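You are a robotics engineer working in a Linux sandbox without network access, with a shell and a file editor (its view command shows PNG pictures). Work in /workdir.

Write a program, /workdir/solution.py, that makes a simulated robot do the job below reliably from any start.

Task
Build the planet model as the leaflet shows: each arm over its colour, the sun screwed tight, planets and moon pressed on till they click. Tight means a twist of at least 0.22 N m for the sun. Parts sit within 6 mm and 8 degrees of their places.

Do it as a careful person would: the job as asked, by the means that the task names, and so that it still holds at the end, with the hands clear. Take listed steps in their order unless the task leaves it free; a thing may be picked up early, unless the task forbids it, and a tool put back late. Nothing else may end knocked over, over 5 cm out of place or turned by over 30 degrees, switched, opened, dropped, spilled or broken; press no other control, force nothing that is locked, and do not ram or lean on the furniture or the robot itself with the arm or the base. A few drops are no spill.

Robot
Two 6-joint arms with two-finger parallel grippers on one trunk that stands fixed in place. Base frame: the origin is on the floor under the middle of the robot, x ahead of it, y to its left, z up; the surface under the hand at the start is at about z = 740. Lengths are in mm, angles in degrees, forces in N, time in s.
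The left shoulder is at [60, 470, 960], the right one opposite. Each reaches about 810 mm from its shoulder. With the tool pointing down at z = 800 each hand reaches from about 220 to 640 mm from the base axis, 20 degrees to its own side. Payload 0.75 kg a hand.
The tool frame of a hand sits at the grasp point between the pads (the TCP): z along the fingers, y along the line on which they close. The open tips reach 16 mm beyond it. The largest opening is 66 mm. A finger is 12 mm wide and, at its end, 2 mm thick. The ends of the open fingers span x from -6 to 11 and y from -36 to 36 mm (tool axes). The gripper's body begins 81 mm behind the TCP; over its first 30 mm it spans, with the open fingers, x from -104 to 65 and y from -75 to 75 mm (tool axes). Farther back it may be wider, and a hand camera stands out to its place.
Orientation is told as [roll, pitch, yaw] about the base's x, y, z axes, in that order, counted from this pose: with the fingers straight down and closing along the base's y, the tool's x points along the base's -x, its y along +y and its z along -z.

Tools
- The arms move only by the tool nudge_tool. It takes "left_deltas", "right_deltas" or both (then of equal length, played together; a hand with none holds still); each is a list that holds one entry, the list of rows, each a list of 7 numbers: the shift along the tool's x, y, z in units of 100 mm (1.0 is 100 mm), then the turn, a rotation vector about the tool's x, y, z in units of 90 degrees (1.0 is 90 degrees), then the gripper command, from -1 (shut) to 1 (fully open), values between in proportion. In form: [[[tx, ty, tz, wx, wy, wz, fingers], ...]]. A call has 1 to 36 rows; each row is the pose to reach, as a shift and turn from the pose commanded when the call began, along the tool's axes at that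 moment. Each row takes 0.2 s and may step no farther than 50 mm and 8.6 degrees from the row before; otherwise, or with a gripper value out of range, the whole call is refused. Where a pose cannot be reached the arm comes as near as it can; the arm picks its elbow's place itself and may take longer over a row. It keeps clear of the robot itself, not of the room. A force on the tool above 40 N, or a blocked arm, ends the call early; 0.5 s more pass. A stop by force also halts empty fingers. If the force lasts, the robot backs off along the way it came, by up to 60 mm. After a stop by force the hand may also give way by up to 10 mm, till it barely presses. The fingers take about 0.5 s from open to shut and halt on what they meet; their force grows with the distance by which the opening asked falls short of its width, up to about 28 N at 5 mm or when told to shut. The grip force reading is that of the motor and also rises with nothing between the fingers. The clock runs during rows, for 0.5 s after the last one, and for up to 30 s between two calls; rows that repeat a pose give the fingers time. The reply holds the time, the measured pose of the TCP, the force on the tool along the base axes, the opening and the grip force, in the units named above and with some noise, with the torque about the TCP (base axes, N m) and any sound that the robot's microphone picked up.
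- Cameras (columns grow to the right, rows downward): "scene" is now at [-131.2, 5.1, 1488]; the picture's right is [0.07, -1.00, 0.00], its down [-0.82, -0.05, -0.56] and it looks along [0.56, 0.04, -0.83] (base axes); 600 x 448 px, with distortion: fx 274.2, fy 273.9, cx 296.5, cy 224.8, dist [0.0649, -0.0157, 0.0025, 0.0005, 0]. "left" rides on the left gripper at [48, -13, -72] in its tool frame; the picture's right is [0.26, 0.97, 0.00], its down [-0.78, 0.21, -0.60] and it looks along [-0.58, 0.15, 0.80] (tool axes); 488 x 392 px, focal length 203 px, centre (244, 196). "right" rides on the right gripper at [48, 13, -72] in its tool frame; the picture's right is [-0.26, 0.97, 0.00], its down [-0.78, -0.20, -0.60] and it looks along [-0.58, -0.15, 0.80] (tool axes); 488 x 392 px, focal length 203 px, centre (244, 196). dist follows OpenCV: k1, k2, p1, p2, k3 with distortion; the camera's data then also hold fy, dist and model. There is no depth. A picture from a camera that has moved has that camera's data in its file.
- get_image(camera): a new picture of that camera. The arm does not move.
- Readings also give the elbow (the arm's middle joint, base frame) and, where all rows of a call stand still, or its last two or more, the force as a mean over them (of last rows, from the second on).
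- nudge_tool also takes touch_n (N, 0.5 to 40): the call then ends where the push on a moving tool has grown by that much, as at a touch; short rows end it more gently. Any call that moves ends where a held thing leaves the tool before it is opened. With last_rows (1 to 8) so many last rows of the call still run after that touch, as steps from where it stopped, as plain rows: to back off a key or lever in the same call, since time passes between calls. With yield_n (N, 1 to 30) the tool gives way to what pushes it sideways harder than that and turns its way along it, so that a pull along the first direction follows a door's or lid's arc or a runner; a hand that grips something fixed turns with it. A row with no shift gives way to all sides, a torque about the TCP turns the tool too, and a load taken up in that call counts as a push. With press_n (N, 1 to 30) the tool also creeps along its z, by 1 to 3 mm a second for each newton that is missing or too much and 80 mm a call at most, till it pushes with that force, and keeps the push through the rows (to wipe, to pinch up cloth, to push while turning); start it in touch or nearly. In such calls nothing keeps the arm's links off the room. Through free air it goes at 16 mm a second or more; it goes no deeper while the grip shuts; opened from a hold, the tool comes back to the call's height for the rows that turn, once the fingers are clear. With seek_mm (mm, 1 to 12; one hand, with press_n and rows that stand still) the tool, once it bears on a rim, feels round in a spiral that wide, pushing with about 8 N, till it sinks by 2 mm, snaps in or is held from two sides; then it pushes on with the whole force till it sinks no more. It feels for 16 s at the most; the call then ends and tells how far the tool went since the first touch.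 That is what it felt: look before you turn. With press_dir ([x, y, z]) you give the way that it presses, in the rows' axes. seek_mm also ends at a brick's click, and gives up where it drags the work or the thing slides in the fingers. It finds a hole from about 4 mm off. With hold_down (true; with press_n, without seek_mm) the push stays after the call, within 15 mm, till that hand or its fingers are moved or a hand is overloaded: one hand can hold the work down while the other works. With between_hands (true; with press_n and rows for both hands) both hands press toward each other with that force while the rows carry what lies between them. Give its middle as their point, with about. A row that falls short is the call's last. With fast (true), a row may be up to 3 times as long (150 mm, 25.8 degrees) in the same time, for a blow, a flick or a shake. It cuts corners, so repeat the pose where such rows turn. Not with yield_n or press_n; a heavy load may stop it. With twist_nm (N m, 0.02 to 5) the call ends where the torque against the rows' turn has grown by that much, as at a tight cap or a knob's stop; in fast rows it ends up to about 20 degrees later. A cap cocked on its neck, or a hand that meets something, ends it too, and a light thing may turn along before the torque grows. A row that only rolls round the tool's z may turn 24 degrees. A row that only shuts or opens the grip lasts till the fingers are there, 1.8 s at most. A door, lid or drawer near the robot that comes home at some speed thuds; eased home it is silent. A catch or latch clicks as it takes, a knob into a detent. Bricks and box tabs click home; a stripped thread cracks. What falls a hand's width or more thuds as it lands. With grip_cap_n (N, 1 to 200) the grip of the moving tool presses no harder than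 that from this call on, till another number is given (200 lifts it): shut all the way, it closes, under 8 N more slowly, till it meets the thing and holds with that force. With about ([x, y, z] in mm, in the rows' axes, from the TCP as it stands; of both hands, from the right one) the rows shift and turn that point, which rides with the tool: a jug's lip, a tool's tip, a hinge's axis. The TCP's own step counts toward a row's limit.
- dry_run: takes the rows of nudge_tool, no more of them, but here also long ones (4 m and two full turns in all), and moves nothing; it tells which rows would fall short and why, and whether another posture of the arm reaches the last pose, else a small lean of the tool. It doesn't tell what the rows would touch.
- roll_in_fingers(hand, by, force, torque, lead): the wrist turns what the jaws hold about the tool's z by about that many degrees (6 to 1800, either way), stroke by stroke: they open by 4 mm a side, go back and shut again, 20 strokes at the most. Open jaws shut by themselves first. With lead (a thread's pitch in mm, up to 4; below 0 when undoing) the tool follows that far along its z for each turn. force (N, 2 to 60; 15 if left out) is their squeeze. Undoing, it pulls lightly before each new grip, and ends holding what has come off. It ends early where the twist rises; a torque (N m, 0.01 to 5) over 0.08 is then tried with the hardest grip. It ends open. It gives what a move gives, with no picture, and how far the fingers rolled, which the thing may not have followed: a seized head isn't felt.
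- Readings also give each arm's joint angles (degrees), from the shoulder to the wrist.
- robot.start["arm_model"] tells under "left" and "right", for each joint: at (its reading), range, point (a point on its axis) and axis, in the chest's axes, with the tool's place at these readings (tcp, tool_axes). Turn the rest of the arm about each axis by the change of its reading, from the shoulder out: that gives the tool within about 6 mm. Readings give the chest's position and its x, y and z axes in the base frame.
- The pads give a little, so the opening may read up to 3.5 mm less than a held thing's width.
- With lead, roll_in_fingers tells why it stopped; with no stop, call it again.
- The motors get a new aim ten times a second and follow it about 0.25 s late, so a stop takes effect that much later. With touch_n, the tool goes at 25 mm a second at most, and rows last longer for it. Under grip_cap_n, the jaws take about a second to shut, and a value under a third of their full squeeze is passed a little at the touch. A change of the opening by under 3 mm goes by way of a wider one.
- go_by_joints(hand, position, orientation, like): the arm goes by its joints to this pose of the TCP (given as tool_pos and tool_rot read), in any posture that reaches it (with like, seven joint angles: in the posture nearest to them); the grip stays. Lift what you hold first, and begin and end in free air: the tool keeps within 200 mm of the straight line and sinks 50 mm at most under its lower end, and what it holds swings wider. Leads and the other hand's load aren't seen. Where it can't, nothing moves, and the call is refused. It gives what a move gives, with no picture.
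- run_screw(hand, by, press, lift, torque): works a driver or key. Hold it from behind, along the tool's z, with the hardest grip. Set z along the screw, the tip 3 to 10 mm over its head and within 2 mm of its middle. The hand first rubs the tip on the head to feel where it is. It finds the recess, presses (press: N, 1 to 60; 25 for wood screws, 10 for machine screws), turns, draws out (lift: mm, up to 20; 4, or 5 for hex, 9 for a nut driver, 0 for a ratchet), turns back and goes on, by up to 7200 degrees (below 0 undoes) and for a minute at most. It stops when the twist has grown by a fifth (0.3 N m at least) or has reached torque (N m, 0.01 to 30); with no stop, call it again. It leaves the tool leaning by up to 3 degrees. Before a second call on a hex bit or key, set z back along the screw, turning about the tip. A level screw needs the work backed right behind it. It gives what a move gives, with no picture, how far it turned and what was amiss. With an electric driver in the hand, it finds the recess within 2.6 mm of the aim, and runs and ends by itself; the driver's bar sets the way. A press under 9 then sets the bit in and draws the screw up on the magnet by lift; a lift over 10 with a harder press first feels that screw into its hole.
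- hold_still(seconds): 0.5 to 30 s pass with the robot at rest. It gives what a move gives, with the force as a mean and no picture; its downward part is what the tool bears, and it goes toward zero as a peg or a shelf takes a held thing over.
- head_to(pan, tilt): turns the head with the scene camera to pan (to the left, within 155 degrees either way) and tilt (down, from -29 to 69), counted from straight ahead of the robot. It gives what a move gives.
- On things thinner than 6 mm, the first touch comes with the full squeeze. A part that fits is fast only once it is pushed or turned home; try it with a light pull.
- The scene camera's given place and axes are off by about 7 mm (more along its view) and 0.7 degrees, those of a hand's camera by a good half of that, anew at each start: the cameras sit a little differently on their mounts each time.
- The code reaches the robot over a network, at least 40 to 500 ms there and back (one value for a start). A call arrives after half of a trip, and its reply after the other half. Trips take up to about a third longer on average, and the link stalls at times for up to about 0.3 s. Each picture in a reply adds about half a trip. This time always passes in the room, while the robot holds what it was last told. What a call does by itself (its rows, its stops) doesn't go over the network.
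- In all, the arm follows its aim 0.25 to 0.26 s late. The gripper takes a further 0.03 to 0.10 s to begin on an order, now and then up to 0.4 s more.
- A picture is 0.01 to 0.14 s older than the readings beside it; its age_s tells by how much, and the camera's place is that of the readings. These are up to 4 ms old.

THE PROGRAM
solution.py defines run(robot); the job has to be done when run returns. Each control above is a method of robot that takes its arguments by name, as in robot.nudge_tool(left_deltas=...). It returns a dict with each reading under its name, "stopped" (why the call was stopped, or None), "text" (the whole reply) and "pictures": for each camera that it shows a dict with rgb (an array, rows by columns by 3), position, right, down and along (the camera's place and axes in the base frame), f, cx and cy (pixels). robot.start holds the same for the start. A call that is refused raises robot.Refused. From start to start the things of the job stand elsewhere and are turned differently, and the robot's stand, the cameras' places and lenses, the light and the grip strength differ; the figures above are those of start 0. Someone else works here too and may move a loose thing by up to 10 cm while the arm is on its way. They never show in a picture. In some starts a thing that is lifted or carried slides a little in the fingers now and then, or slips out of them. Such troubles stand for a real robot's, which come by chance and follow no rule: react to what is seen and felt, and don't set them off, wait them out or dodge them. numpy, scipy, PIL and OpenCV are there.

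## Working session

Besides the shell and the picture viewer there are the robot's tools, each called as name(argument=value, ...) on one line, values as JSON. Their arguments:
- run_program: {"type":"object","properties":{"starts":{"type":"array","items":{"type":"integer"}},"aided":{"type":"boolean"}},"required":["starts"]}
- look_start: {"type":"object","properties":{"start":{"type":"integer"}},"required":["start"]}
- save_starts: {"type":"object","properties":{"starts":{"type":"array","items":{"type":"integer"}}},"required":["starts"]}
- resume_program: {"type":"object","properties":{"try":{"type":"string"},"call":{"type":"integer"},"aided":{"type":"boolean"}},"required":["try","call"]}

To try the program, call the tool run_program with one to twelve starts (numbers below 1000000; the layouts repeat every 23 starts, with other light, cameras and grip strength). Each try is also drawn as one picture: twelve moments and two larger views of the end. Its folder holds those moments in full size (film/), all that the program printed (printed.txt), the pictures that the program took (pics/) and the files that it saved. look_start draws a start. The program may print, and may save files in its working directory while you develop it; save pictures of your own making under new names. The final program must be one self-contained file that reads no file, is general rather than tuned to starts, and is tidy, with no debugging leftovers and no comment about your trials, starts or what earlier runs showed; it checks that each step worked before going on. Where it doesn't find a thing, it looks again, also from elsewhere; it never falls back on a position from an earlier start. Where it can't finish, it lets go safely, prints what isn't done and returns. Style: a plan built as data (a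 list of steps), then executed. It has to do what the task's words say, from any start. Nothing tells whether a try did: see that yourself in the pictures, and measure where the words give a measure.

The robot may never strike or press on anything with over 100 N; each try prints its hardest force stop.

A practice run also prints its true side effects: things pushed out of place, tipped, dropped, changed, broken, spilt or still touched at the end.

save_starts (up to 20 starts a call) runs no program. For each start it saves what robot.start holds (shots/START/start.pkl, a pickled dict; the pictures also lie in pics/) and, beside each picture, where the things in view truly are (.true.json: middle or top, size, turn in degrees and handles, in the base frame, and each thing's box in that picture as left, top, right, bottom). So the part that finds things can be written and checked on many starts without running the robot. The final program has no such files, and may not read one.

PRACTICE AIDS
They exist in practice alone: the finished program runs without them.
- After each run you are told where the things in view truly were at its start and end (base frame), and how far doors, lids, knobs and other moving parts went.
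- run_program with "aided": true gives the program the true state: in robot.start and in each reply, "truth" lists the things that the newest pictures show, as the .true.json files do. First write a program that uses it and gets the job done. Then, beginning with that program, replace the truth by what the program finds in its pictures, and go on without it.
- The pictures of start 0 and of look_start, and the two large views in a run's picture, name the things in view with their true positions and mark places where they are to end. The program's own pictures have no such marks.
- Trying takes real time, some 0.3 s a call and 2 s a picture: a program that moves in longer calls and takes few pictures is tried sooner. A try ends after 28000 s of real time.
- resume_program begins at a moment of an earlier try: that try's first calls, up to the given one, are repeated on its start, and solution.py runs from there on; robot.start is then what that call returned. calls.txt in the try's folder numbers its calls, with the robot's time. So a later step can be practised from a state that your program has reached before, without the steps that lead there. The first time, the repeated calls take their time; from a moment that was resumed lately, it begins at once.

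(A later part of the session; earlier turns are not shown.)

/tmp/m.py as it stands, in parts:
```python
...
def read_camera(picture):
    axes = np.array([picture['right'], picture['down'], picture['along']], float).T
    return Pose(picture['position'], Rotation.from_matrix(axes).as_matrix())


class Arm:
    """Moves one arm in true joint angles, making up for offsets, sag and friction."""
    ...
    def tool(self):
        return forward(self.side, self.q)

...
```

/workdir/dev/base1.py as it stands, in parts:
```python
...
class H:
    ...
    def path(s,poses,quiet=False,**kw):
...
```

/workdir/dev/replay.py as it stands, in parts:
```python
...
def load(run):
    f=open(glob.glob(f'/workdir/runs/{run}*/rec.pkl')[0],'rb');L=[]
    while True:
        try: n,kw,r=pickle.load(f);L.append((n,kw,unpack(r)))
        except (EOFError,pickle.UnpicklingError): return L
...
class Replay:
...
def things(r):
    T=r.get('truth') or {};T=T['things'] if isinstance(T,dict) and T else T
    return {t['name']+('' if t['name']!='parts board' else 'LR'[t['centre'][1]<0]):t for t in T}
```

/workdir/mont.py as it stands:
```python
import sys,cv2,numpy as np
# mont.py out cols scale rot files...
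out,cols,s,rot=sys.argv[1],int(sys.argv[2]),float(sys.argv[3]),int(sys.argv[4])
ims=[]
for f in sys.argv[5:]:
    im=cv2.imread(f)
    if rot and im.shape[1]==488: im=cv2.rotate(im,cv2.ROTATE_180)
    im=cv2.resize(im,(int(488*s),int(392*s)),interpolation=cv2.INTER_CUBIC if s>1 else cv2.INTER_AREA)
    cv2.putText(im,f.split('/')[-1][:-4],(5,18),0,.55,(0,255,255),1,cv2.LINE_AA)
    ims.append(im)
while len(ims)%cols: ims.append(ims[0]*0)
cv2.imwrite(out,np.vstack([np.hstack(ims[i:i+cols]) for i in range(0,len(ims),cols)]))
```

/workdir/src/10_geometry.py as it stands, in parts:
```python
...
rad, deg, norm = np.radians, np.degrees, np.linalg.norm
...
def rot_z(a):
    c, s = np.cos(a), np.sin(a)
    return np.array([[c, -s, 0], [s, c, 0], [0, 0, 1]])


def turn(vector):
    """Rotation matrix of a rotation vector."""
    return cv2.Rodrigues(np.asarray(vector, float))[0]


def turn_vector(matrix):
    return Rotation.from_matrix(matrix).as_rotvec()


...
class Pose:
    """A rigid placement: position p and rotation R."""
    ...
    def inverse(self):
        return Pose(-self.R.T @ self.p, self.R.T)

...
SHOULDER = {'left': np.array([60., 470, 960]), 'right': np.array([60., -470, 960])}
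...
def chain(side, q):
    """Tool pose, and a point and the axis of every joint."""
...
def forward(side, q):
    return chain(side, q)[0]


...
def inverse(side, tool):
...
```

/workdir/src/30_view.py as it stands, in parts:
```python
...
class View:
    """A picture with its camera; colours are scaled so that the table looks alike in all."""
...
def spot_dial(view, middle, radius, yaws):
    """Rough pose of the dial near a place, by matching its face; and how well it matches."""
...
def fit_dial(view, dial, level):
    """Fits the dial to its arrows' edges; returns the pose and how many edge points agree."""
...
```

run_program(starts=[3,10,18], aided=true)

```text
start 3: the program ran to its end; ended at 222 s after 139 calls; force stops 0; side effects: none; picture: runs/012_start3/film.png
truly, at the start (base frame, mm): star dial middle [450.0, 23.0, 802.0], turned 69.0 degrees; yellow arm middle [513.0, 370.0, 799.0], turned 0.0 degrees; orange arm middle [323.0, 332.0, 785.0], turned -56.0 degrees; red arm middle [486.0, 330.0, 791.0], turned 0.0 degrees; blue arm middle [531.0, 198.0, 786.0], turned -174.0 degrees; green arm middle [376.0, 517.0, 772.0], turned 83.0 degrees; grey arm middle [694.0, 310.0, 768.0], turned 52.0 degrees; planet ring middle [520.0, -250.0, 757.0], turned -90.0 degrees; brass collar middle [678.0, 193.0, 747.0], turned 102.0 degrees; yellow planet middle [340.0, -218.0, 761.0], turned -80.0 degrees; orange planet middle [642.0, 5.0, 758.0], turned -61.0 degrees; red planet middle [612.0, -186.0, 758.0], turned -111.0 degrees; blue planet middle [607.0, -234.0, 760.0], turned 74.0 degrees; white moon middle [581.0, -292.0, 756.0], turned -137.0 degrees; green planet middle [458.0, -232.0, 760.0], turned -93.0 degrees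; grey planet middle [575.0, -392.0, 747.0], turned -34.0 degrees
truly, at the end (base frame, mm): star dial middle [450.0, 23.0, 802.0], turned 69.0 degrees; yellow arm middle [513.0, 370.0, 799.0], turned 0.0 degrees; orange arm middle [323.0, 332.0, 785.0], turned -56.0 degrees; red arm middle [486.0, 330.0, 791.0], turned 0.0 degrees; blue arm middle [531.0, 198.0, 786.0], turned -174.0 degrees; green arm middle [376.0, 517.0, 772.0], turned 83.0 degrees; grey arm middle [694.0, 310.0, 768.0], turned 52.0 degrees; planet ring middle [520.0, -250.0, 757.0], turned -90.0 degrees; brass collar middle [678.0, 193.0, 747.0], turned 102.0 degrees; yellow planet middle [340.0, -218.0, 761.0], turned -80.0 degrees; orange planet middle [642.0, 5.0, 758.0], turned -61.0 degrees; red planet middle [612.0, -186.0, 758.0], turned -111.0 degrees; blue planet middle [607.0, -234.0, 760.0], turned 74.0 degrees; white moon middle [581.0, -292.0, 756.0], turned -137.0 degrees; green planet middle [458.0, -232.0, 760.0], turned -93.0 degrees; sun middle [475.0, -390.0, 773.0], turned 149.0 degrees
17 [451.03  23.81 760.19] 69.17518149359061 [0.58 0.73 0.89 1.78 1.97 0.91]
real 1797902852 222 {'nudge_tool': 170, 'head_to': 2, 'get_image': 46, 'go_by_joints': 1} calls 139

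start 10: the program ran to its end; ended at 257 s after 140 calls; force stops 0; side effects: none; picture: runs/012_start10/film.png
truly, at the start (base frame, mm): star dial middle [536.0, -50.0, 802.0], turned -83.0 degrees; yellow arm middle [513.0, 270.0, 799.0], turned 0.0 degrees; orange arm middle [362.0, -44.0, 785.0], turned -83.0 degrees; red arm middle [486.0, 230.0, 791.0], turned 0.0 degrees; blue arm middle [695.0, 297.0, 780.0], turned 57.0 degrees; green arm middle [447.0, 172.0, 778.0], turned -156.0 degrees; grey arm middle [379.0, 367.0, 768.0], turned 113.0 degrees; planet ring middle [520.0, -350.0, 757.0], turned -90.0 degrees; brass collar middle [614.0, 324.0, 753.0], turned -162.0 degrees; yellow planet middle [479.0, -552.0, 761.0], turned -113.0 degrees; orange planet middle [278.0, -465.0, 759.0], turned 102.0 degrees; red planet middle [445.0, -384.0, 758.0], turned -172.0 degrees; blue planet middle [675.0, -223.0, 754.0], turned -112.0 degrees; white moon middle [509.0, -203.0, 746.0], turned -163.0 degrees; green planet middle [287.0, -384.0, 754.0], turned 58.0 degrees; grey planet middle [568.0, -191.0, 751.0], turned 115.0 degrees
truly, at the end (base frame, mm): star dial middle [536.0, -50.0, 802.0], turned -83.0 degrees; yellow arm middle [513.0, 270.0, 799.0], turned 0.0 degrees; orange arm middle [362.0, -44.0, 785.0], turned -83.0 degrees; red arm middle [486.0, 230.0, 791.0], turned 0.0 degrees; blue arm middle [695.0, 297.0, 780.0], turned 57.0 degrees; green arm middle [447.0, 172.0, 778.0], turned -156.0 degrees; grey arm middle [379.0, 367.0, 768.0], turned 113.0 degrees; planet ring middle [520.0, -350.0, 757.0], turned -90.0 degrees; brass collar middle [614.0, 324.0, 753.0], turned -162.0 degrees; yellow planet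 middle [479.0, -552.0, 761.0], turned -113.0 degrees; orange planet middle [278.0, -465.0, 759.0], turned 102.0 degrees; red planet middle [445.0, -384.0, 758.0], turned -172.0 degrees; blue planet middle [675.0, -223.0, 754.0], turned -112.0 degrees; white moon middle [509.0, -203.0, 746.0], turned -163.0 degrees; green planet middle [287.0, -384.0, 754.0], turned 58.0 degrees; grey planet middle [568.0, -191.0, 751.0], turned 115.0 degrees
17 [533.07 -53.81 760.47] -83.74113121273761 [0.82 1.07 1.27 2.79 2.65 1.45]
real 1797902853 237 {'nudge_tool': 181, 'head_to': 2, 'get_image': 51, 'go_by_joints': 2} calls 140

start 18: the program ran to its end; ended at 251 s after 141 calls; force stops 0; side effects: none; picture: runs/012_start18/film.png
truly, at the start (base frame, mm): star dial middle [628.0, 72.0, 802.0], turned -83.0 degrees; yellow arm middle [563.0, 420.0, 799.0], turned 0.0 degrees; orange arm middle [548.0, 300.0, 791.0], turned 0.0 degrees; red arm middle [536.0, 380.0, 791.0], turned 0.0 degrees; blue arm middle [416.0, 201.0, 780.0], turned -88.0 degrees; green arm middle [347.0, 392.0, 772.0], turned -93.0 degrees; grey arm middle [508.0, 340.0, 774.0], turned 0.0 degrees; planet ring middle [570.0, -200.0, 757.0], turned -90.0 degrees; brass collar middle [581.0, 341.0, 753.0], turned 16.0 degrees; yellow planet middle [565.0, -352.0, 755.0], turned -162.0 degrees; orange planet middle [396.0, -60.0, 764.0], turned -94.0 degrees; red planet middle [451.0, -48.0, 752.0], turned 93.0 degrees; blue planet middle [371.0, -177.0, 749.0], turned 51.0 degrees; white moon middle [593.0, -127.0, 756.0], turned 128.0 degrees; green planet middle [442.0, -363.0, 754.0], turned -111.0 degrees; sun middle [479.0, -289.0, 779.0], turned 58.0 degrees
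truly, at the end (base frame, mm): star dial middle [628.0, 72.0, 802.0], turned -83.0 degrees; yellow arm middle [563.0, 420.0, 799.0], turned 0.0 degrees; orange arm middle [548.0, 300.0, 791.0], turned 0.0 degrees; red arm middle [536.0, 380.0, 791.0], turned 0.0 degrees; blue arm middle [416.0, 201.0, 780.0], turned -88.0 degrees; green arm middle [347.0, 392.0, 772.0], turned -93.0 degrees; grey arm middle [508.0, 340.0, 774.0], turned 0.0 degrees; planet ring middle [570.0, -200.0, 757.0], turned -90.0 degrees; brass collar middle [581.0, 341.0, 753.0], turned 16.0 degrees; yellow planet middle [565.0, -352.0, 755.0], turned -162.0 degrees; orange planet middle [396.0, -60.0, 764.0], turned -94.0 degrees; red planet middle [451.0, -48.0, 752.0], turned 93.0 degrees; blue planet middle [371.0, -177.0, 749.0], turned 51.0 degrees; white moon middle [593.0, -127.0, 756.0], turned 128.0 degrees; green planet middle [442.0, -363.0, 754.0], turned -111.0 degrees; grey planet middle [704.0, -381.0, 751.0], turned 128.0 degrees
16 [628.45  68.71 760.04] -82.8571745322823 [0.79 0.54 0.77 0.63 0.73 0.36]
real 1797902852 240 {'nudge_tool': 184, 'head_to': 2, 'get_image': 51, 'go_by_joints': 2} calls 141
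```

```bash
cd /workdir; cat > t2.py <<'E'
import sys,time;sys.path[:0]=['/tmp','dev'];import m;from m import *;from replay import *
np.set_printoptions(precision=2,suppress=True,linewidth=200)
for run in sys.argv[1:]:
    L=load(run);arms={s:None for s in('left','right')}
    class Rb: start=L[0][2]
    arms={s:Arm(Rb,s) for s in arms};T={}
    for n,kw,r in L:
        if isinstance(r,dict): T.update(things(r))
    t=T['star dial'];dial=Pose([*t['centre'][:2],760.5],rot_z(rad(t['yaw'])));out=[]
    for n,kw,r in L[1:]:
        if n=='get_image' and kw['camera']!='scene':
            a=arms[kw['camera']];pic=r['pictures'][a.side];v=View(pic,a,inverse(a.side,read_camera(pic)@a.given_mount.inverse()))
            d,sc=spot_dial(v,dial.p,70,dial.yaw+rad([-12,-8,-4,0,4,8,12]));d,k=fit_dial(v,d,False)
            if k>40: out.append(dict(side=a.side,read=v.read,seen=v.pose.inverse()@d,n=k,sc=sc,mount=a.given_mount,prev=a.prev))
        elif n=='nudge_tool':
            for a in arms.values():
                if a.side+'_deltas' in kw: a.prev=a.q;a.reply=r
    pickle.dump((dial,out),open(f'/tmp/s_{run}.pkl','wb'));print(run,[(o['side'][0],o['n']) for o in out])
E
python t2.py 012_start3 012_start10 012_start18
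cat > t3.py <<'E'
import sys,time,pickle;sys.path[:0]=['/tmp','dev'];from m import *
np.set_printoptions(precision=2,suppress=True,linewidth=220)
def grav(side,q):
    T,P,A=chain(side,q)
    ms=[(1,(P[1]+P[2])/2,.8),(2,(P[2]+P[3])/2,.8),(5,T([-10,0,-105]),.7)]
    return np.array([sum(np.cross((c-P[j])/1000,[0,0,-9.8*m])@A[j] for k,c,m in ms if k>=j) for j in range(6)])
names=np.array(['dq']*6+['ct']*3+['cr']*3+['dial']*4+['grav']*6+['sg']*6+['base']*2+['dir']*6+['scale']+['dt']*2+['gain']*6)
for run in sys.argv[2:]:
  dial,out=pickle.load(open(f'/tmp/s_{run}.pkl','rb'))
  for side in('left','right'):
    O=[o for o in out if o['side']==side and o['n']>90]
    for use in sys.argv[1].split(','):
      use=['dq','ct','cr','dial']+use.split('+');mask=np.isin(names,use);G=[grav(side,o['read']) for o in O];qm=np.mean([o['read'] for o in O],0)
      def res(y):
        x=np.zeros(len(names));x[mask]=y;g=lambda n:x[names==n];r=[]
        D=Pose(dial.p+g('dial')[:3],turn(rad([*g('dt'),g('dial')[3]]))@dial.R)
        for o,t in zip(O,G):
            T=forward(side,o['read']+rad(g('dq')+g('grav')*t+g('sg')*np.tanh(t/.03)+g('dir')*np.sign(o['read']-o['prev'])+g('gain')*(o['read']-qm)))
            B=turn(rad([*g('base'),0]));T=Pose(B@(T.p-SHOULDER[side])+SHOULDER[side],B@T.R)
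            S=T@Pose(o['mount'].p+g('ct'),o['mount'].R@turn(rad(g('cr'))))@Pose(o['seen'].p*(1+g('scale')/100),o['seen'].R)
            r.append(np.r_[S.p-D.p,deg(turn_vector(S.R@D.R.T))*3])
        return np.r_[np.ravel(r),y*.03,g('dial')*1,g('cr')*.5]
      f=least_squares(res,np.zeros(mask.sum()));r=f.fun[:6*len(O)].reshape(-1,6)/[1,1,1,3,3,3];x=np.zeros(len(names));x[mask]=f.x
      print(run,side,len(O),r.std(0),' '.join(f'{n}{x[names==n]}' for n in use if n not in('dial','cr')))
      if use[-1]=='v':
        for o,e,t in zip(O,r,G):print('   ',o['n'],deg(o['read']).round(),t[3:],e)
E
python t3.py ,grav,sg,dir,base,gain 012_start3 012_start10 012_start18; python t3.py v 012_start10
```

```text
012_start3 [('l', 139), ('l', 70), ('l', 154), ('l', 132), ('l', 146), ('l', 144), ('l', 130), ('l', 143), ('l', 79), ('l', 61), ('l', 86), ('l', 71), ('l', 79), ('l', 56), ('r', 144), ('r', 71), ('r', 118), ('r', 108), ('r', 101), ('r', 89), ('r', 124), ('r', 128), ('r', 135), ('r', 59), ('r', 48), ('r', 47), ('r', 84)]
012_start10 [('l', 132), ('l', 137), ('l', 150), ('l', 138), ('l', 136), ('l', 112), ('l', 117), ('l', 150), ('l', 145), ('l', 52), ('l', 147), ('l', 122), ('l', 133), ('l', 141), ('r', 72), ('r', 77), ('r', 87), ('r', 59), ('r', 97), ('r', 74), ('r', 77), ('r', 77), ('r', 101), ('r', 77), ('r', 44), ('r', 118), ('r', 95)]
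012_start18 [('l', 123), ('l', 137), ('l', 137), ('l', 143), ('l', 140), ('l', 154), ('l', 155), ('l', 137), ('l', 144), ('l', 122), ('l', 127), ('l', 69), ('l', 138), ('l', 41), ('l', 148), ('l', 151), ('r', 135), ('r', 143), ('r', 47), ('r', 117), ('r', 112), ('r', 49), ('r', 156), ('r', 153), ('r', 113), ('r', 76), ('r', 85), ('r', 52), ('r', 151)]
012_start3 left 7 [0.23 0.14 0.26 0.14 0.06 0.06] dq[ 1.08 -0.16 -0.07 -2.83  0.67  2.28] ct[-2.11 -9.85 -3.84] []
012_start3 left 7 [0.11 0.15 0.19 0.1  0.06 0.04] dq[ 1.08 -0.2   0.02 -2.82  0.64  2.29] ct[-2.05 -9.82 -4.36] grav[-0.    0.02 -0.03 -0.26 -0.25  0.4 ]
012_start3 left 7 [0.19 0.15 0.24 0.09 0.06 0.04] dq[ 1.08 -0.04 -0.05 -2.82  0.66  2.29] ct[-2.07 -9.82 -4.29] sg[ 0.   -0.04 -0.05 -0.08 -0.04  0.01]
012_start3 left 7 [0.27 0.16 0.22 0.11 0.05 0.04] dq[ 1.08 -0.12 -0.06 -2.82  0.64  2.31] ct[-2.12 -9.82 -4.2 ] dir[-0.01  0.   -0.01  0.07 -0.   -0.03]
012_start3 left 7 [0.17 0.13 0.23 0.07 0.04 0.04] dq[ 1.15  0.06 -0.05 -2.79  0.62  2.52] ct[-1.98 -9.85 -3.96] base[-0.32  0.03]
012_start3 left 7 [0.17 0.15 0.22 0.11 0.05 0.06] dq[ 1.09 -0.17 -0.05 -2.83  0.68  2.3 ] ct[-2.09 -9.82 -3.97] gain[ 0.03  0.23  0.13  0.08  0.14 -0.  ]
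012_start3 right 7 [0.4  0.39 0.48 0.18 0.21 0.14] dq[-1.64 -0.23  0.57  4.33 -0.48 -1.49] ct[ 3.59 -2.61 -0.42] []
012_start3 right 7 [0.38 0.32 0.2  0.15 0.13 0.09] dq[-1.64 -0.6   0.69  4.32 -0.56 -1.5 ] ct[ 3.62 -2.69 -1.08] grav[-0.    0.05  0.01 -0.39 -0.33  1.13]
012_start3 right 7 [0.39 0.34 0.32 0.17 0.15 0.1 ] dq[-1.63 -0.08  0.29  4.35 -0.51 -1.52] ct[ 3.6  -2.67 -1.13] sg[-0.   -0.08  0.29 -0.16 -0.07  0.05]
012_start3 right 7 [0.34 0.44 0.33 0.16 0.15 0.11] dq[-1.66 -0.27  0.64  4.35 -0.47 -1.49] ct[ 3.67 -2.62 -0.63] dir[ 0.04  0.03  0.01  0.12  0.04 -0.03]
012_start3 right 7 [0.24 0.26 0.38 0.13 0.12 0.1 ] dq[-1.5   0.29  0.54  4.38 -0.58 -1.06] ct[ 3.35 -1.96 -1.05] base[ 0.06 -0.63]
012_start3 right 7 [0.34 0.36 0.23 0.13 0.14 0.09] dq[-1.66 -0.58  0.87  4.32 -0.37 -1.47] ct[ 3.74 -2.54  1.05] gain[0.36 0.61 0.37 0.08 0.35 0.02]
012_start10 left 13 [0.32 0.24 0.39 0.09 0.1  0.06] dq[ 0.84 -0.29  0.19 -2.42 -0.57  1.25] ct[-7.67 -0.14  3.4 ] []
012_start10 left 13 [0.28 0.24 0.27 0.09 0.11 0.05] dq[ 0.84 -0.52  0.22 -2.41 -0.59  1.26] ct[-7.73 -0.17  3.13] grav[ 0.    0.03  0.01 -0.11 -0.09  0.41]
012_start10 left 13 [0.3  0.24 0.38 0.09 0.1  0.06] dq[ 0.84 -0.13  0.08 -2.42 -0.57  1.25] ct[-7.63 -0.16  3.29] sg[-0.   -0.13  0.08 -0.02 -0.01  0.01]
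012_start10 left 13 [0.26 0.12 0.41 0.09 0.1  0.08] dq[ 0.84 -0.27  0.18 -2.42 -0.58  1.27] ct[-7.64 -0.19  3.05] dir[-0.02  0.    0.01  0.01  0.03 -0.02]
012_start10 left 13 [0.28 0.25 0.37 0.08 0.1  0.06] dq[ 0.85 -0.1   0.14 -2.41 -0.58  1.26] ct[-7.64 -0.18  3.27] base[-0.14 -0.06]
012_start10 left 13 [0.26 0.22 0.29 0.1  0.11 0.05] dq[ 0.84 -0.39  0.34 -2.41 -0.6   1.26] ct[-7.73 -0.15  3.22] gain[ 0.01  0.05 -0.07  0.03  0.02  0.  ]
012_start10 right 4 [0.33 0.26 0.34 0.12 0.22 0.04] dq[-2.65  0.02 -0.64  6.45  1.46 -1.12] ct[ 5.81 -2.8  -4.94] []
012_start10 right 4 [0.16 0.33 0.36 0.11 0.16 0.07] dq[-2.64 -0.43  1.67  6.38  1.8  -1.2 ] ct[ 5.68 -2.93 -3.61] grav[ 0.    0.06 -0.81  0.54  1.99  3.01]
012_start10 right 4 [0.22 0.45 0.39 0.11 0.15 0.04] dq[-2.65 -0.12 -0.24  6.44  1.42 -1.31] ct[ 5.06 -3.02 -3.35] sg[-0.   -0.12 -0.24  0.12  0.32  0.07]
012_start10 right 4 [0.16 0.16 0.23 0.05 0.21 0.07] dq[-2.78  0.01 -0.76  6.36  1.51 -1.47] ct[ 6.09 -2.08 -5.23] dir[-0.09  0.02  0.13 -0.23  0.2  -0.06]
012_start10 right 4 [0.09 0.38 0.42 0.06 0.12 0.07] dq[-2.55 -3.   -0.43  5.75  1.78 -1.43] ct[ 5.47 -2.75 -3.22] base[-1.86  2.07]
012_start10 right 4 [0.04 0.09 0.26 0.1  0.12 0.11] dq[-2.59 -1.16 -0.31  6.77  2.21 -2.12] ct[ 4.77 -2.7   3.93] gain[ 4.46  1.03  0.75 -0.55  1.97 -0.04]
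012_start18 left 14 [0.43 0.26 0.41 0.1  0.1  0.04] dq[ 0.31 -0.21  0.19 -1.08 -0.49 -0.35] ct[ 0.37  3.17 -4.74] []
012_start18 left 14 [0.44 0.28 0.37 0.09 0.1  0.03] dq[ 0.31 -0.35 -0.11 -1.08 -0.53 -0.35] ct[ 0.25  3.21 -4.6 ] grav[ 0.    0.01  0.14  0.06 -0.18  0.28]
012_start18 left 14 [0.41 0.28 0.41 0.1  0.1  0.05] dq[ 0.31 -0.12  0.11 -1.08 -0.49 -0.35] ct[ 0.37  3.18 -4.63] sg[ 0.   -0.12  0.11  0.03  0.01  0.01]
012_start18 left 14 [0.38 0.28 0.42 0.11 0.1  0.04] dq[ 0.31 -0.22  0.2  -1.09 -0.48 -0.37] ct[ 0.36  3.19 -4.7 ] dir[ 0.01 -0.02 -0.02 -0.02  0.01 -0.02]
012_start18 left 14 [0.42 0.31 0.35 0.1  0.1  0.04] dq[ 0.34 -0.29  0.21 -1.06 -0.48 -0.31] ct[ 0.36  3.11 -4.65] base[-0.06  0.13]
012_start18 left 14 [0.36 0.24 0.41 0.1  0.11 0.04] dq[ 0.31 -0.4   0.4  -1.09 -0.49 -0.34] ct[ 0.36  3.18 -4.46] gain[ 0.08 -0.01 -0.09 -0.04  0.05  0.  ]
012_start18 right 8 [0.35 0.22 0.27 0.07 0.1  0.05] dq[ 1.07  0.48 -0.44 -2.84  0.4   0.11] ct[0.58 2.54 0.26] []
012_start18 right 8 [0.35 0.21 0.25 0.06 0.09 0.05] dq[ 1.07  0.85 -0.85 -2.86  0.45  0.11] ct[0.48 2.51 0.22] grav[-0.   -0.04  0.09  0.21 -0.06 -0.83]
012_start18 right 8 [0.3  0.2  0.26 0.08 0.1  0.05] dq[ 1.07  0.28 -0.26 -2.85  0.41  0.13] ct[0.55 2.48 0.02] sg[ 0.    0.28 -0.26 -0.01 -0.04  0.01]
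012_start18 right 8 [0.19 0.17 0.2  0.07 0.09 0.05] dq[ 1.07  0.71 -0.73 -2.85  0.47  0.14] ct[ 0.36  2.41 -0.29] dir[-0.02  0.02  0.06 -0.05  0.02 -0.03]
012_start18 right 8 [0.35 0.21 0.28 0.08 0.1  0.05] dq[ 1.06  0.46 -0.44 -2.86  0.4   0.08] ct[0.61 2.51 0.27] base[0.02 0.05]
012_start18 right 8 [0.13 0.15 0.19 0.05 0.08 0.06] dq[ 1.04  0.82 -0.81 -2.83  0.39  0.06] ct[ 0.62  2.52 -1.02] gain[-0.29  0.17  0.14 -0.05  0.16 -0.02]
012_start10 left 13 [0.32 0.24 0.39 0.09 0.1  0.06] dq[ 0.84 -0.29  0.19 -2.42 -0.57  1.25] ct[-7.67 -0.14  3.4 ] v[]
    132 [ -70.   17.  110.   79.   38. -158.] [-0.36 -0.2  -0.04] [ 0.38  0.16 -0.49 -0.18 -0.12 -0.02]
    137 [ -80.   43.   65.   58.   74. -151.] [-0.53 -0.14 -0.04] [ 0.43 -0.38 -0.48 -0.01 -0.1   0.05]
    150 [-44.  12. 101.  -5.  27. -94.] [-0.04  0.41 -0.04] [-0.3   0.37 -0.02  0.14 -0.12  0.06]
    138 [-20.  51.  37. -40.  83. -72.] [ 0.36  0.1  -0.02] [ 0.65  0.21  0.53  0.19  0.06 -0.07]
    136 [-66.  23.  83.  37.  48.  37.] [-0.22  0.24  0.04] [-0.27  0.05 -0.03  0.18  0.09  0.08]
    112 [-21.  21. 105. -77.  41.  57.] [ 0.32 -0.14 -0.04] [-0.07 -0.23 -0.12  0.03 -0.05 -0.04]
    117 [-73.  44.  49.  40.  79. 128.] [-0.37  0.03 -0.02] [-0.33 -0.41  0.48  0.07  0.18  0.08]
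    150 [-48.  21.  98.   1.  21. 148.] [0.03 0.37 0.02] [-0.04  0.14  0.14  0.02  0.08  0.01]
    145 [-14.  43.  65. -59.  74. 152.] [ 0.54 -0.14  0.04] [ 0.18 -0.33  0.1   0.15  0.03 -0.12]
    147 [-38.   1. 119.  -0.  60.   0.] [ 0.    0.07 -0.  ] [ 0.02  0.06 -0.7   0.01 -0.08 -0.03]
    122 [-58.  33.  70.   0.  77.  -0.] [-0.    0.07  0.  ] [-0.32 -0.04  0.54  0.04  0.17  0.06]
    133 [-60.  42.  58.   0.  80. -62.] [-0.06  0.03  0.  ] [ 0.05 -0.23  0.23  0.01 -0.   -0.07]
    141 [-30.  23.  90.   0.  68.  31.] [0.03 0.06 0.  ] [ 0.42 -0.24 -0.28  0.09 -0.03  0.01]
012_start10 right 4 [0.33 0.26 0.34 0.12 0.22 0.04] dq[-2.65  0.02 -0.64  6.45  1.46 -1.12] ct[ 5.81 -2.8  -4.94] v[]
    97 [ 66.  40.  63. -42.  70. -12.] [ 0.37  0.07 -0.04] [-0.15 -0.25 -0.52 -0.01 -0.53 -0.03]
    101 [ 69.   7. 124. -82.  41. 167.] [ 0.35 -0.27  0.04] [-0.29 -0.37  0.34  0.01 -0.14  0.04]
    118 [60. 42. 57.  0. 80. 58.] [0.06 0.04 0.  ] [-0.4   0.14  0.17  0.27  0.06 -0.08]
    95 [ 58.  34.  71.   0.  75. -20.] [-0.02  0.06  0.  ] [ 0.45  0.24 -0.28 -0.03 -0.04 -0.01]
```

```bash
cd /workdir; cat > t4.py <<'E'
import sys,time;sys.path[:0]=['/tmp','dev'];import m;from m import *;from replay import *
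np.set_printoptions(precision=2,suppress=True,linewidth=220)
E=[];J=[]
of=Arm.follow
def f(s,qs,learn=False,**k):
    q0=s.q;of(s,qs,learn=learn,**k)
    if learn: E.append(s.tool.p-forward(s.side,qs[-1]).p);J.append((deg(qs[-1]-q0),deg(s.q-q0),deg(s.lead)))
Arm.follow=f
for run in sys.argv[1:]:
    r=Replay(run);m.run(r)
    k=[i for i,l in enumerate(r.L) if l[0]=='go_by_joints']
    for i in k: 
        s=r.L[i][1]['hand'];print(r.L[i][1]['position'],[r.L[j][2][s+'_tool_pos'] for j in(i-1,i,i+1)],r.L[i][2]['clock']-r.L[i-1][2]['clock'])
E=np.array(E).reshape(-1,8,3)
print('xy',np.hypot(E[...,0],E[...,1]));print('z',E[...,2].std(0))
for j in J[:16]:print(j[0],j[1],j[2][:,:5].ravel())
E
python t4.py 012_start3 012_start10 012_start18; ls runs/012_start10/pics/*right.png | head -12 | tr '\n' ' ' > /tmp/l; python mont.py v/a.png 4 1 1 $(cat /tmp/l)
```

```text
17 [451.03  23.81 760.19] 69.17518149359061 [0.58 0.73 0.89 1.78 1.97 0.91]
[453.9075126486568, 247.56179918398055, 902.3001164291625] [[450.6, 249.6, 888.2], [451.1, 250.7, 887.7], [451.2, 250.6, 887.8]] 0.8999999999999915
[454.5550890716115, -252.78877676837485, 899.1953644258211] [[449.7, -251.3, 886.1], [450.9, -252.6, 885.9], [451.0, -252.8, 885.9]] 0.9000000000000057
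17 [533.07 -53.81 760.47] -83.74113121273761 [0.82 1.07 1.27 2.79 2.65 1.45]
[455.5450395516886, 247.876125199007, 902.7405930627054] [[449.8, 250.2, 888.4], [451.0, 251.3, 888.3], [451.2, 251.0, 888.7]] 1.0999999999999943
[457.0705486919505, -248.16665639964103, 903.1915754262554] [[450.7, -249.7, 888.8], [451.5, -249.6, 888.7], [451.9, -249.5, 889.1]] 1.0999999999999943
16 [628.45  68.71 760.04] -82.8571745322823 [0.79 0.54 0.77 0.63 0.73 0.36]
[455.40824788286216, 249.44730986801463, 902.1411993752054] [[450.9, 251.9, 887.7], [451.3, 251.8, 887.3], [451.4, 251.6, 887.7]] 1.0999999999999943
[454.9973638459664, -249.53635227701363, 901.9923081129059] [[450.1, -249.8, 887.6], [450.7, -251.0, 887.5], [451.0, -251.0, 887.9]] 1.0999999999999943
xy [[1.6  1.58 0.9  0.6  0.5  0.22 3.55 1.58]
 [2.27 1.1  0.57 2.18 0.7  0.73 0.42 0.4 ]
 [1.63 1.13 2.55 0.2  1.   1.78 1.14 0.72]
 [0.51 0.41 0.82 0.5  0.41 2.04 1.7  0.51]
 [2.7  1.1  0.63 0.67 1.08 0.54 1.3  1.24]
 [1.63 1.1  1.94 1.66 0.78 0.51 0.2  1.33]
 [1.58 1.43 1.42 2.82 0.99 1.   0.73 1.22]
 [0.32 0.67 0.28 0.14 0.28 0.71 0.85 0.42]
 [1.55 1.14 0.89 2.95 0.61 1.43 0.71 0.28]
 [1.64 1.14 0.86 3.5  0.86 1.88 0.89 0.86]
 [2.76 2.   0.22 0.22 0.36 1.26 0.78 0.42]
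 [0.72 1.33 2.13 1.6  0.8  0.36 1.03 0.76]
 [1.52 3.28 1.2  1.48 0.72 0.51 0.5  0.54]
 [0.2  0.64 1.26 1.84 0.41 0.94 0.14 1.14]
 [2.11 0.73 1.17 0.36 0.81 3.66 0.85 2.1 ]
 [2.2  2.85 0.5  1.57 0.94 1.1  1.3  0.14]
 [0.85 0.7  0.5  1.17 0.81 0.63 0.51 1.3 ]
 [0.71 0.72 1.24 3.24 1.36 1.12 0.36 0.22]]
z [1.71 1.7  1.83 1.7  1.01 1.65 2.11 1.68]
[ 0.12  1.09  2.89  0.22 -3.98  0.17] [ 0.2   1.1   3.16  0.4  -4.58 -0.15] [-0.2  -1.6  -0.65 -0.4   0.1   0.12  0.69  0.03  0.17  0.4 ]
[-0.08 -0.01 -0.27 -0.18  0.6   0.32] [-0.14  0.38 -0.83 -0.36  0.86  0.32] [-0.14 -1.6  -0.09 -0.22  0.1   0.12  0.69  0.03  0.17  0.14]
[ 0.06 -0.39  0.56  0.18 -0.26 -0.  ] [-0.02 -0.06  0.07  0.64  0.11  0.07] [-0.14 -1.93 -0.09 -0.22 -0.27  0.21  0.69  0.52 -0.29  0.14]
[ 0.08 -0.33  0.49 -0.46 -0.37 -0.07] [ 0.07 -0.06  0.06 -0.5  -0.07  0.15] [-0.14 -2.2  -0.09 -0.18 -0.58  0.22  0.69  0.96 -0.29  0.14]
[ 0.02 -0.27  0.43  0.04 -0.3  -0.22] [ 0.01 -0.03  0.03  0.   -0.    0.01] [-0.14 -2.44 -0.09 -0.18 -0.87  0.22  0.69  1.36 -0.29  0.14]
[ 0.01 -0.06  0.84  0.04 -0.92 -0.23] [ 0.02 -0.05  0.56 -0.05 -0.6   0.03] [-0.14 -2.45 -0.09 -0.18 -1.2   0.22  0.69  1.65 -0.29  0.14]
[-0.01  0.18  0.71  0.09 -0.94 -0.26] [ 0.05 -0.11  2.69 -0.14 -2.41 -0.61] [-0.14 -2.45 -0.09 -0.18  0.27  0.22  0.98 -0.34 -0.06  0.14]
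[-0.07  0.49 -1.58  0.23  0.86  0.35] [-0.02  0.86 -1.19  0.06  0.65  0.67] [-0.19 -2.45 -0.47 -0.18  0.27  0.22  0.62 -0.34  0.11  0.34]
[-0.03  1.99  3.6  -0.07 -4.25 -0.24] [ 0.04  2.18  2.66 -0.07 -3.63 -0.04] [-0.26 -2.45 -0.47 -0.18 -0.35  0.22  0.42  0.6   0.11  0.34]
[-0.07 -0.19  0.94 -0.   -0.61 -0.2 ] [-0.08 -0.78  0.99 -0.14 -0.78 -0.05] [-0.25 -1.86 -0.47 -0.18 -0.18  0.22  0.42  0.55  0.11  0.34]
[ 0.01  0.59 -0.05  0.14  0.17 -0.15] [-0.03  0.49 -0.3   0.29  0.38 -0.1 ] [-0.25 -1.86 -0.23 -0.18 -0.18  0.22  0.53  0.55 -0.04  0.13]
[ 0.04  0.11  0.25 -0.15 -0.21 -0.05] [ 0.23 -0.02  0.73 -0.15 -0.43  0.16] [-0.25 -1.86 -0.23 -0.18  0.03  0.04  0.66  0.07 -0.04  0.13]
[-0.18  0.13 -0.49  0.    0.21 -0.21] [-0.23  0.45 -0.71 -0.    0.26 -0.03] [-0.21 -1.86  0.   -0.18  0.03  0.04  0.34  0.07 -0.04  0.08]
[ 0.04 -0.1   0.63  0.   -0.67 -0.19] [ 0.01 -0.16  0.34 -0.07 -0.39  0.03] [-0.21 -1.79  0.   -0.18 -0.24  0.07  0.34  0.36 -0.04  0.08]
[ 0.03  0.29  0.67  0.07 -0.9  -0.21] [ 0.01  0.02  0.68 -0.   -0.84  0.02] [-0.21 -1.79  0.   -0.18 -0.3   0.09  0.61  0.35  0.03  0.08]
[ 0.02  0.51  0.37  0.07 -0.67 -0.23] [-0.01  0.41  0.64  0.07 -1.11 -0.03] [-0.21 -1.79  0.   -0.18  0.15  0.09  0.72  0.08  0.03  0.08]
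```

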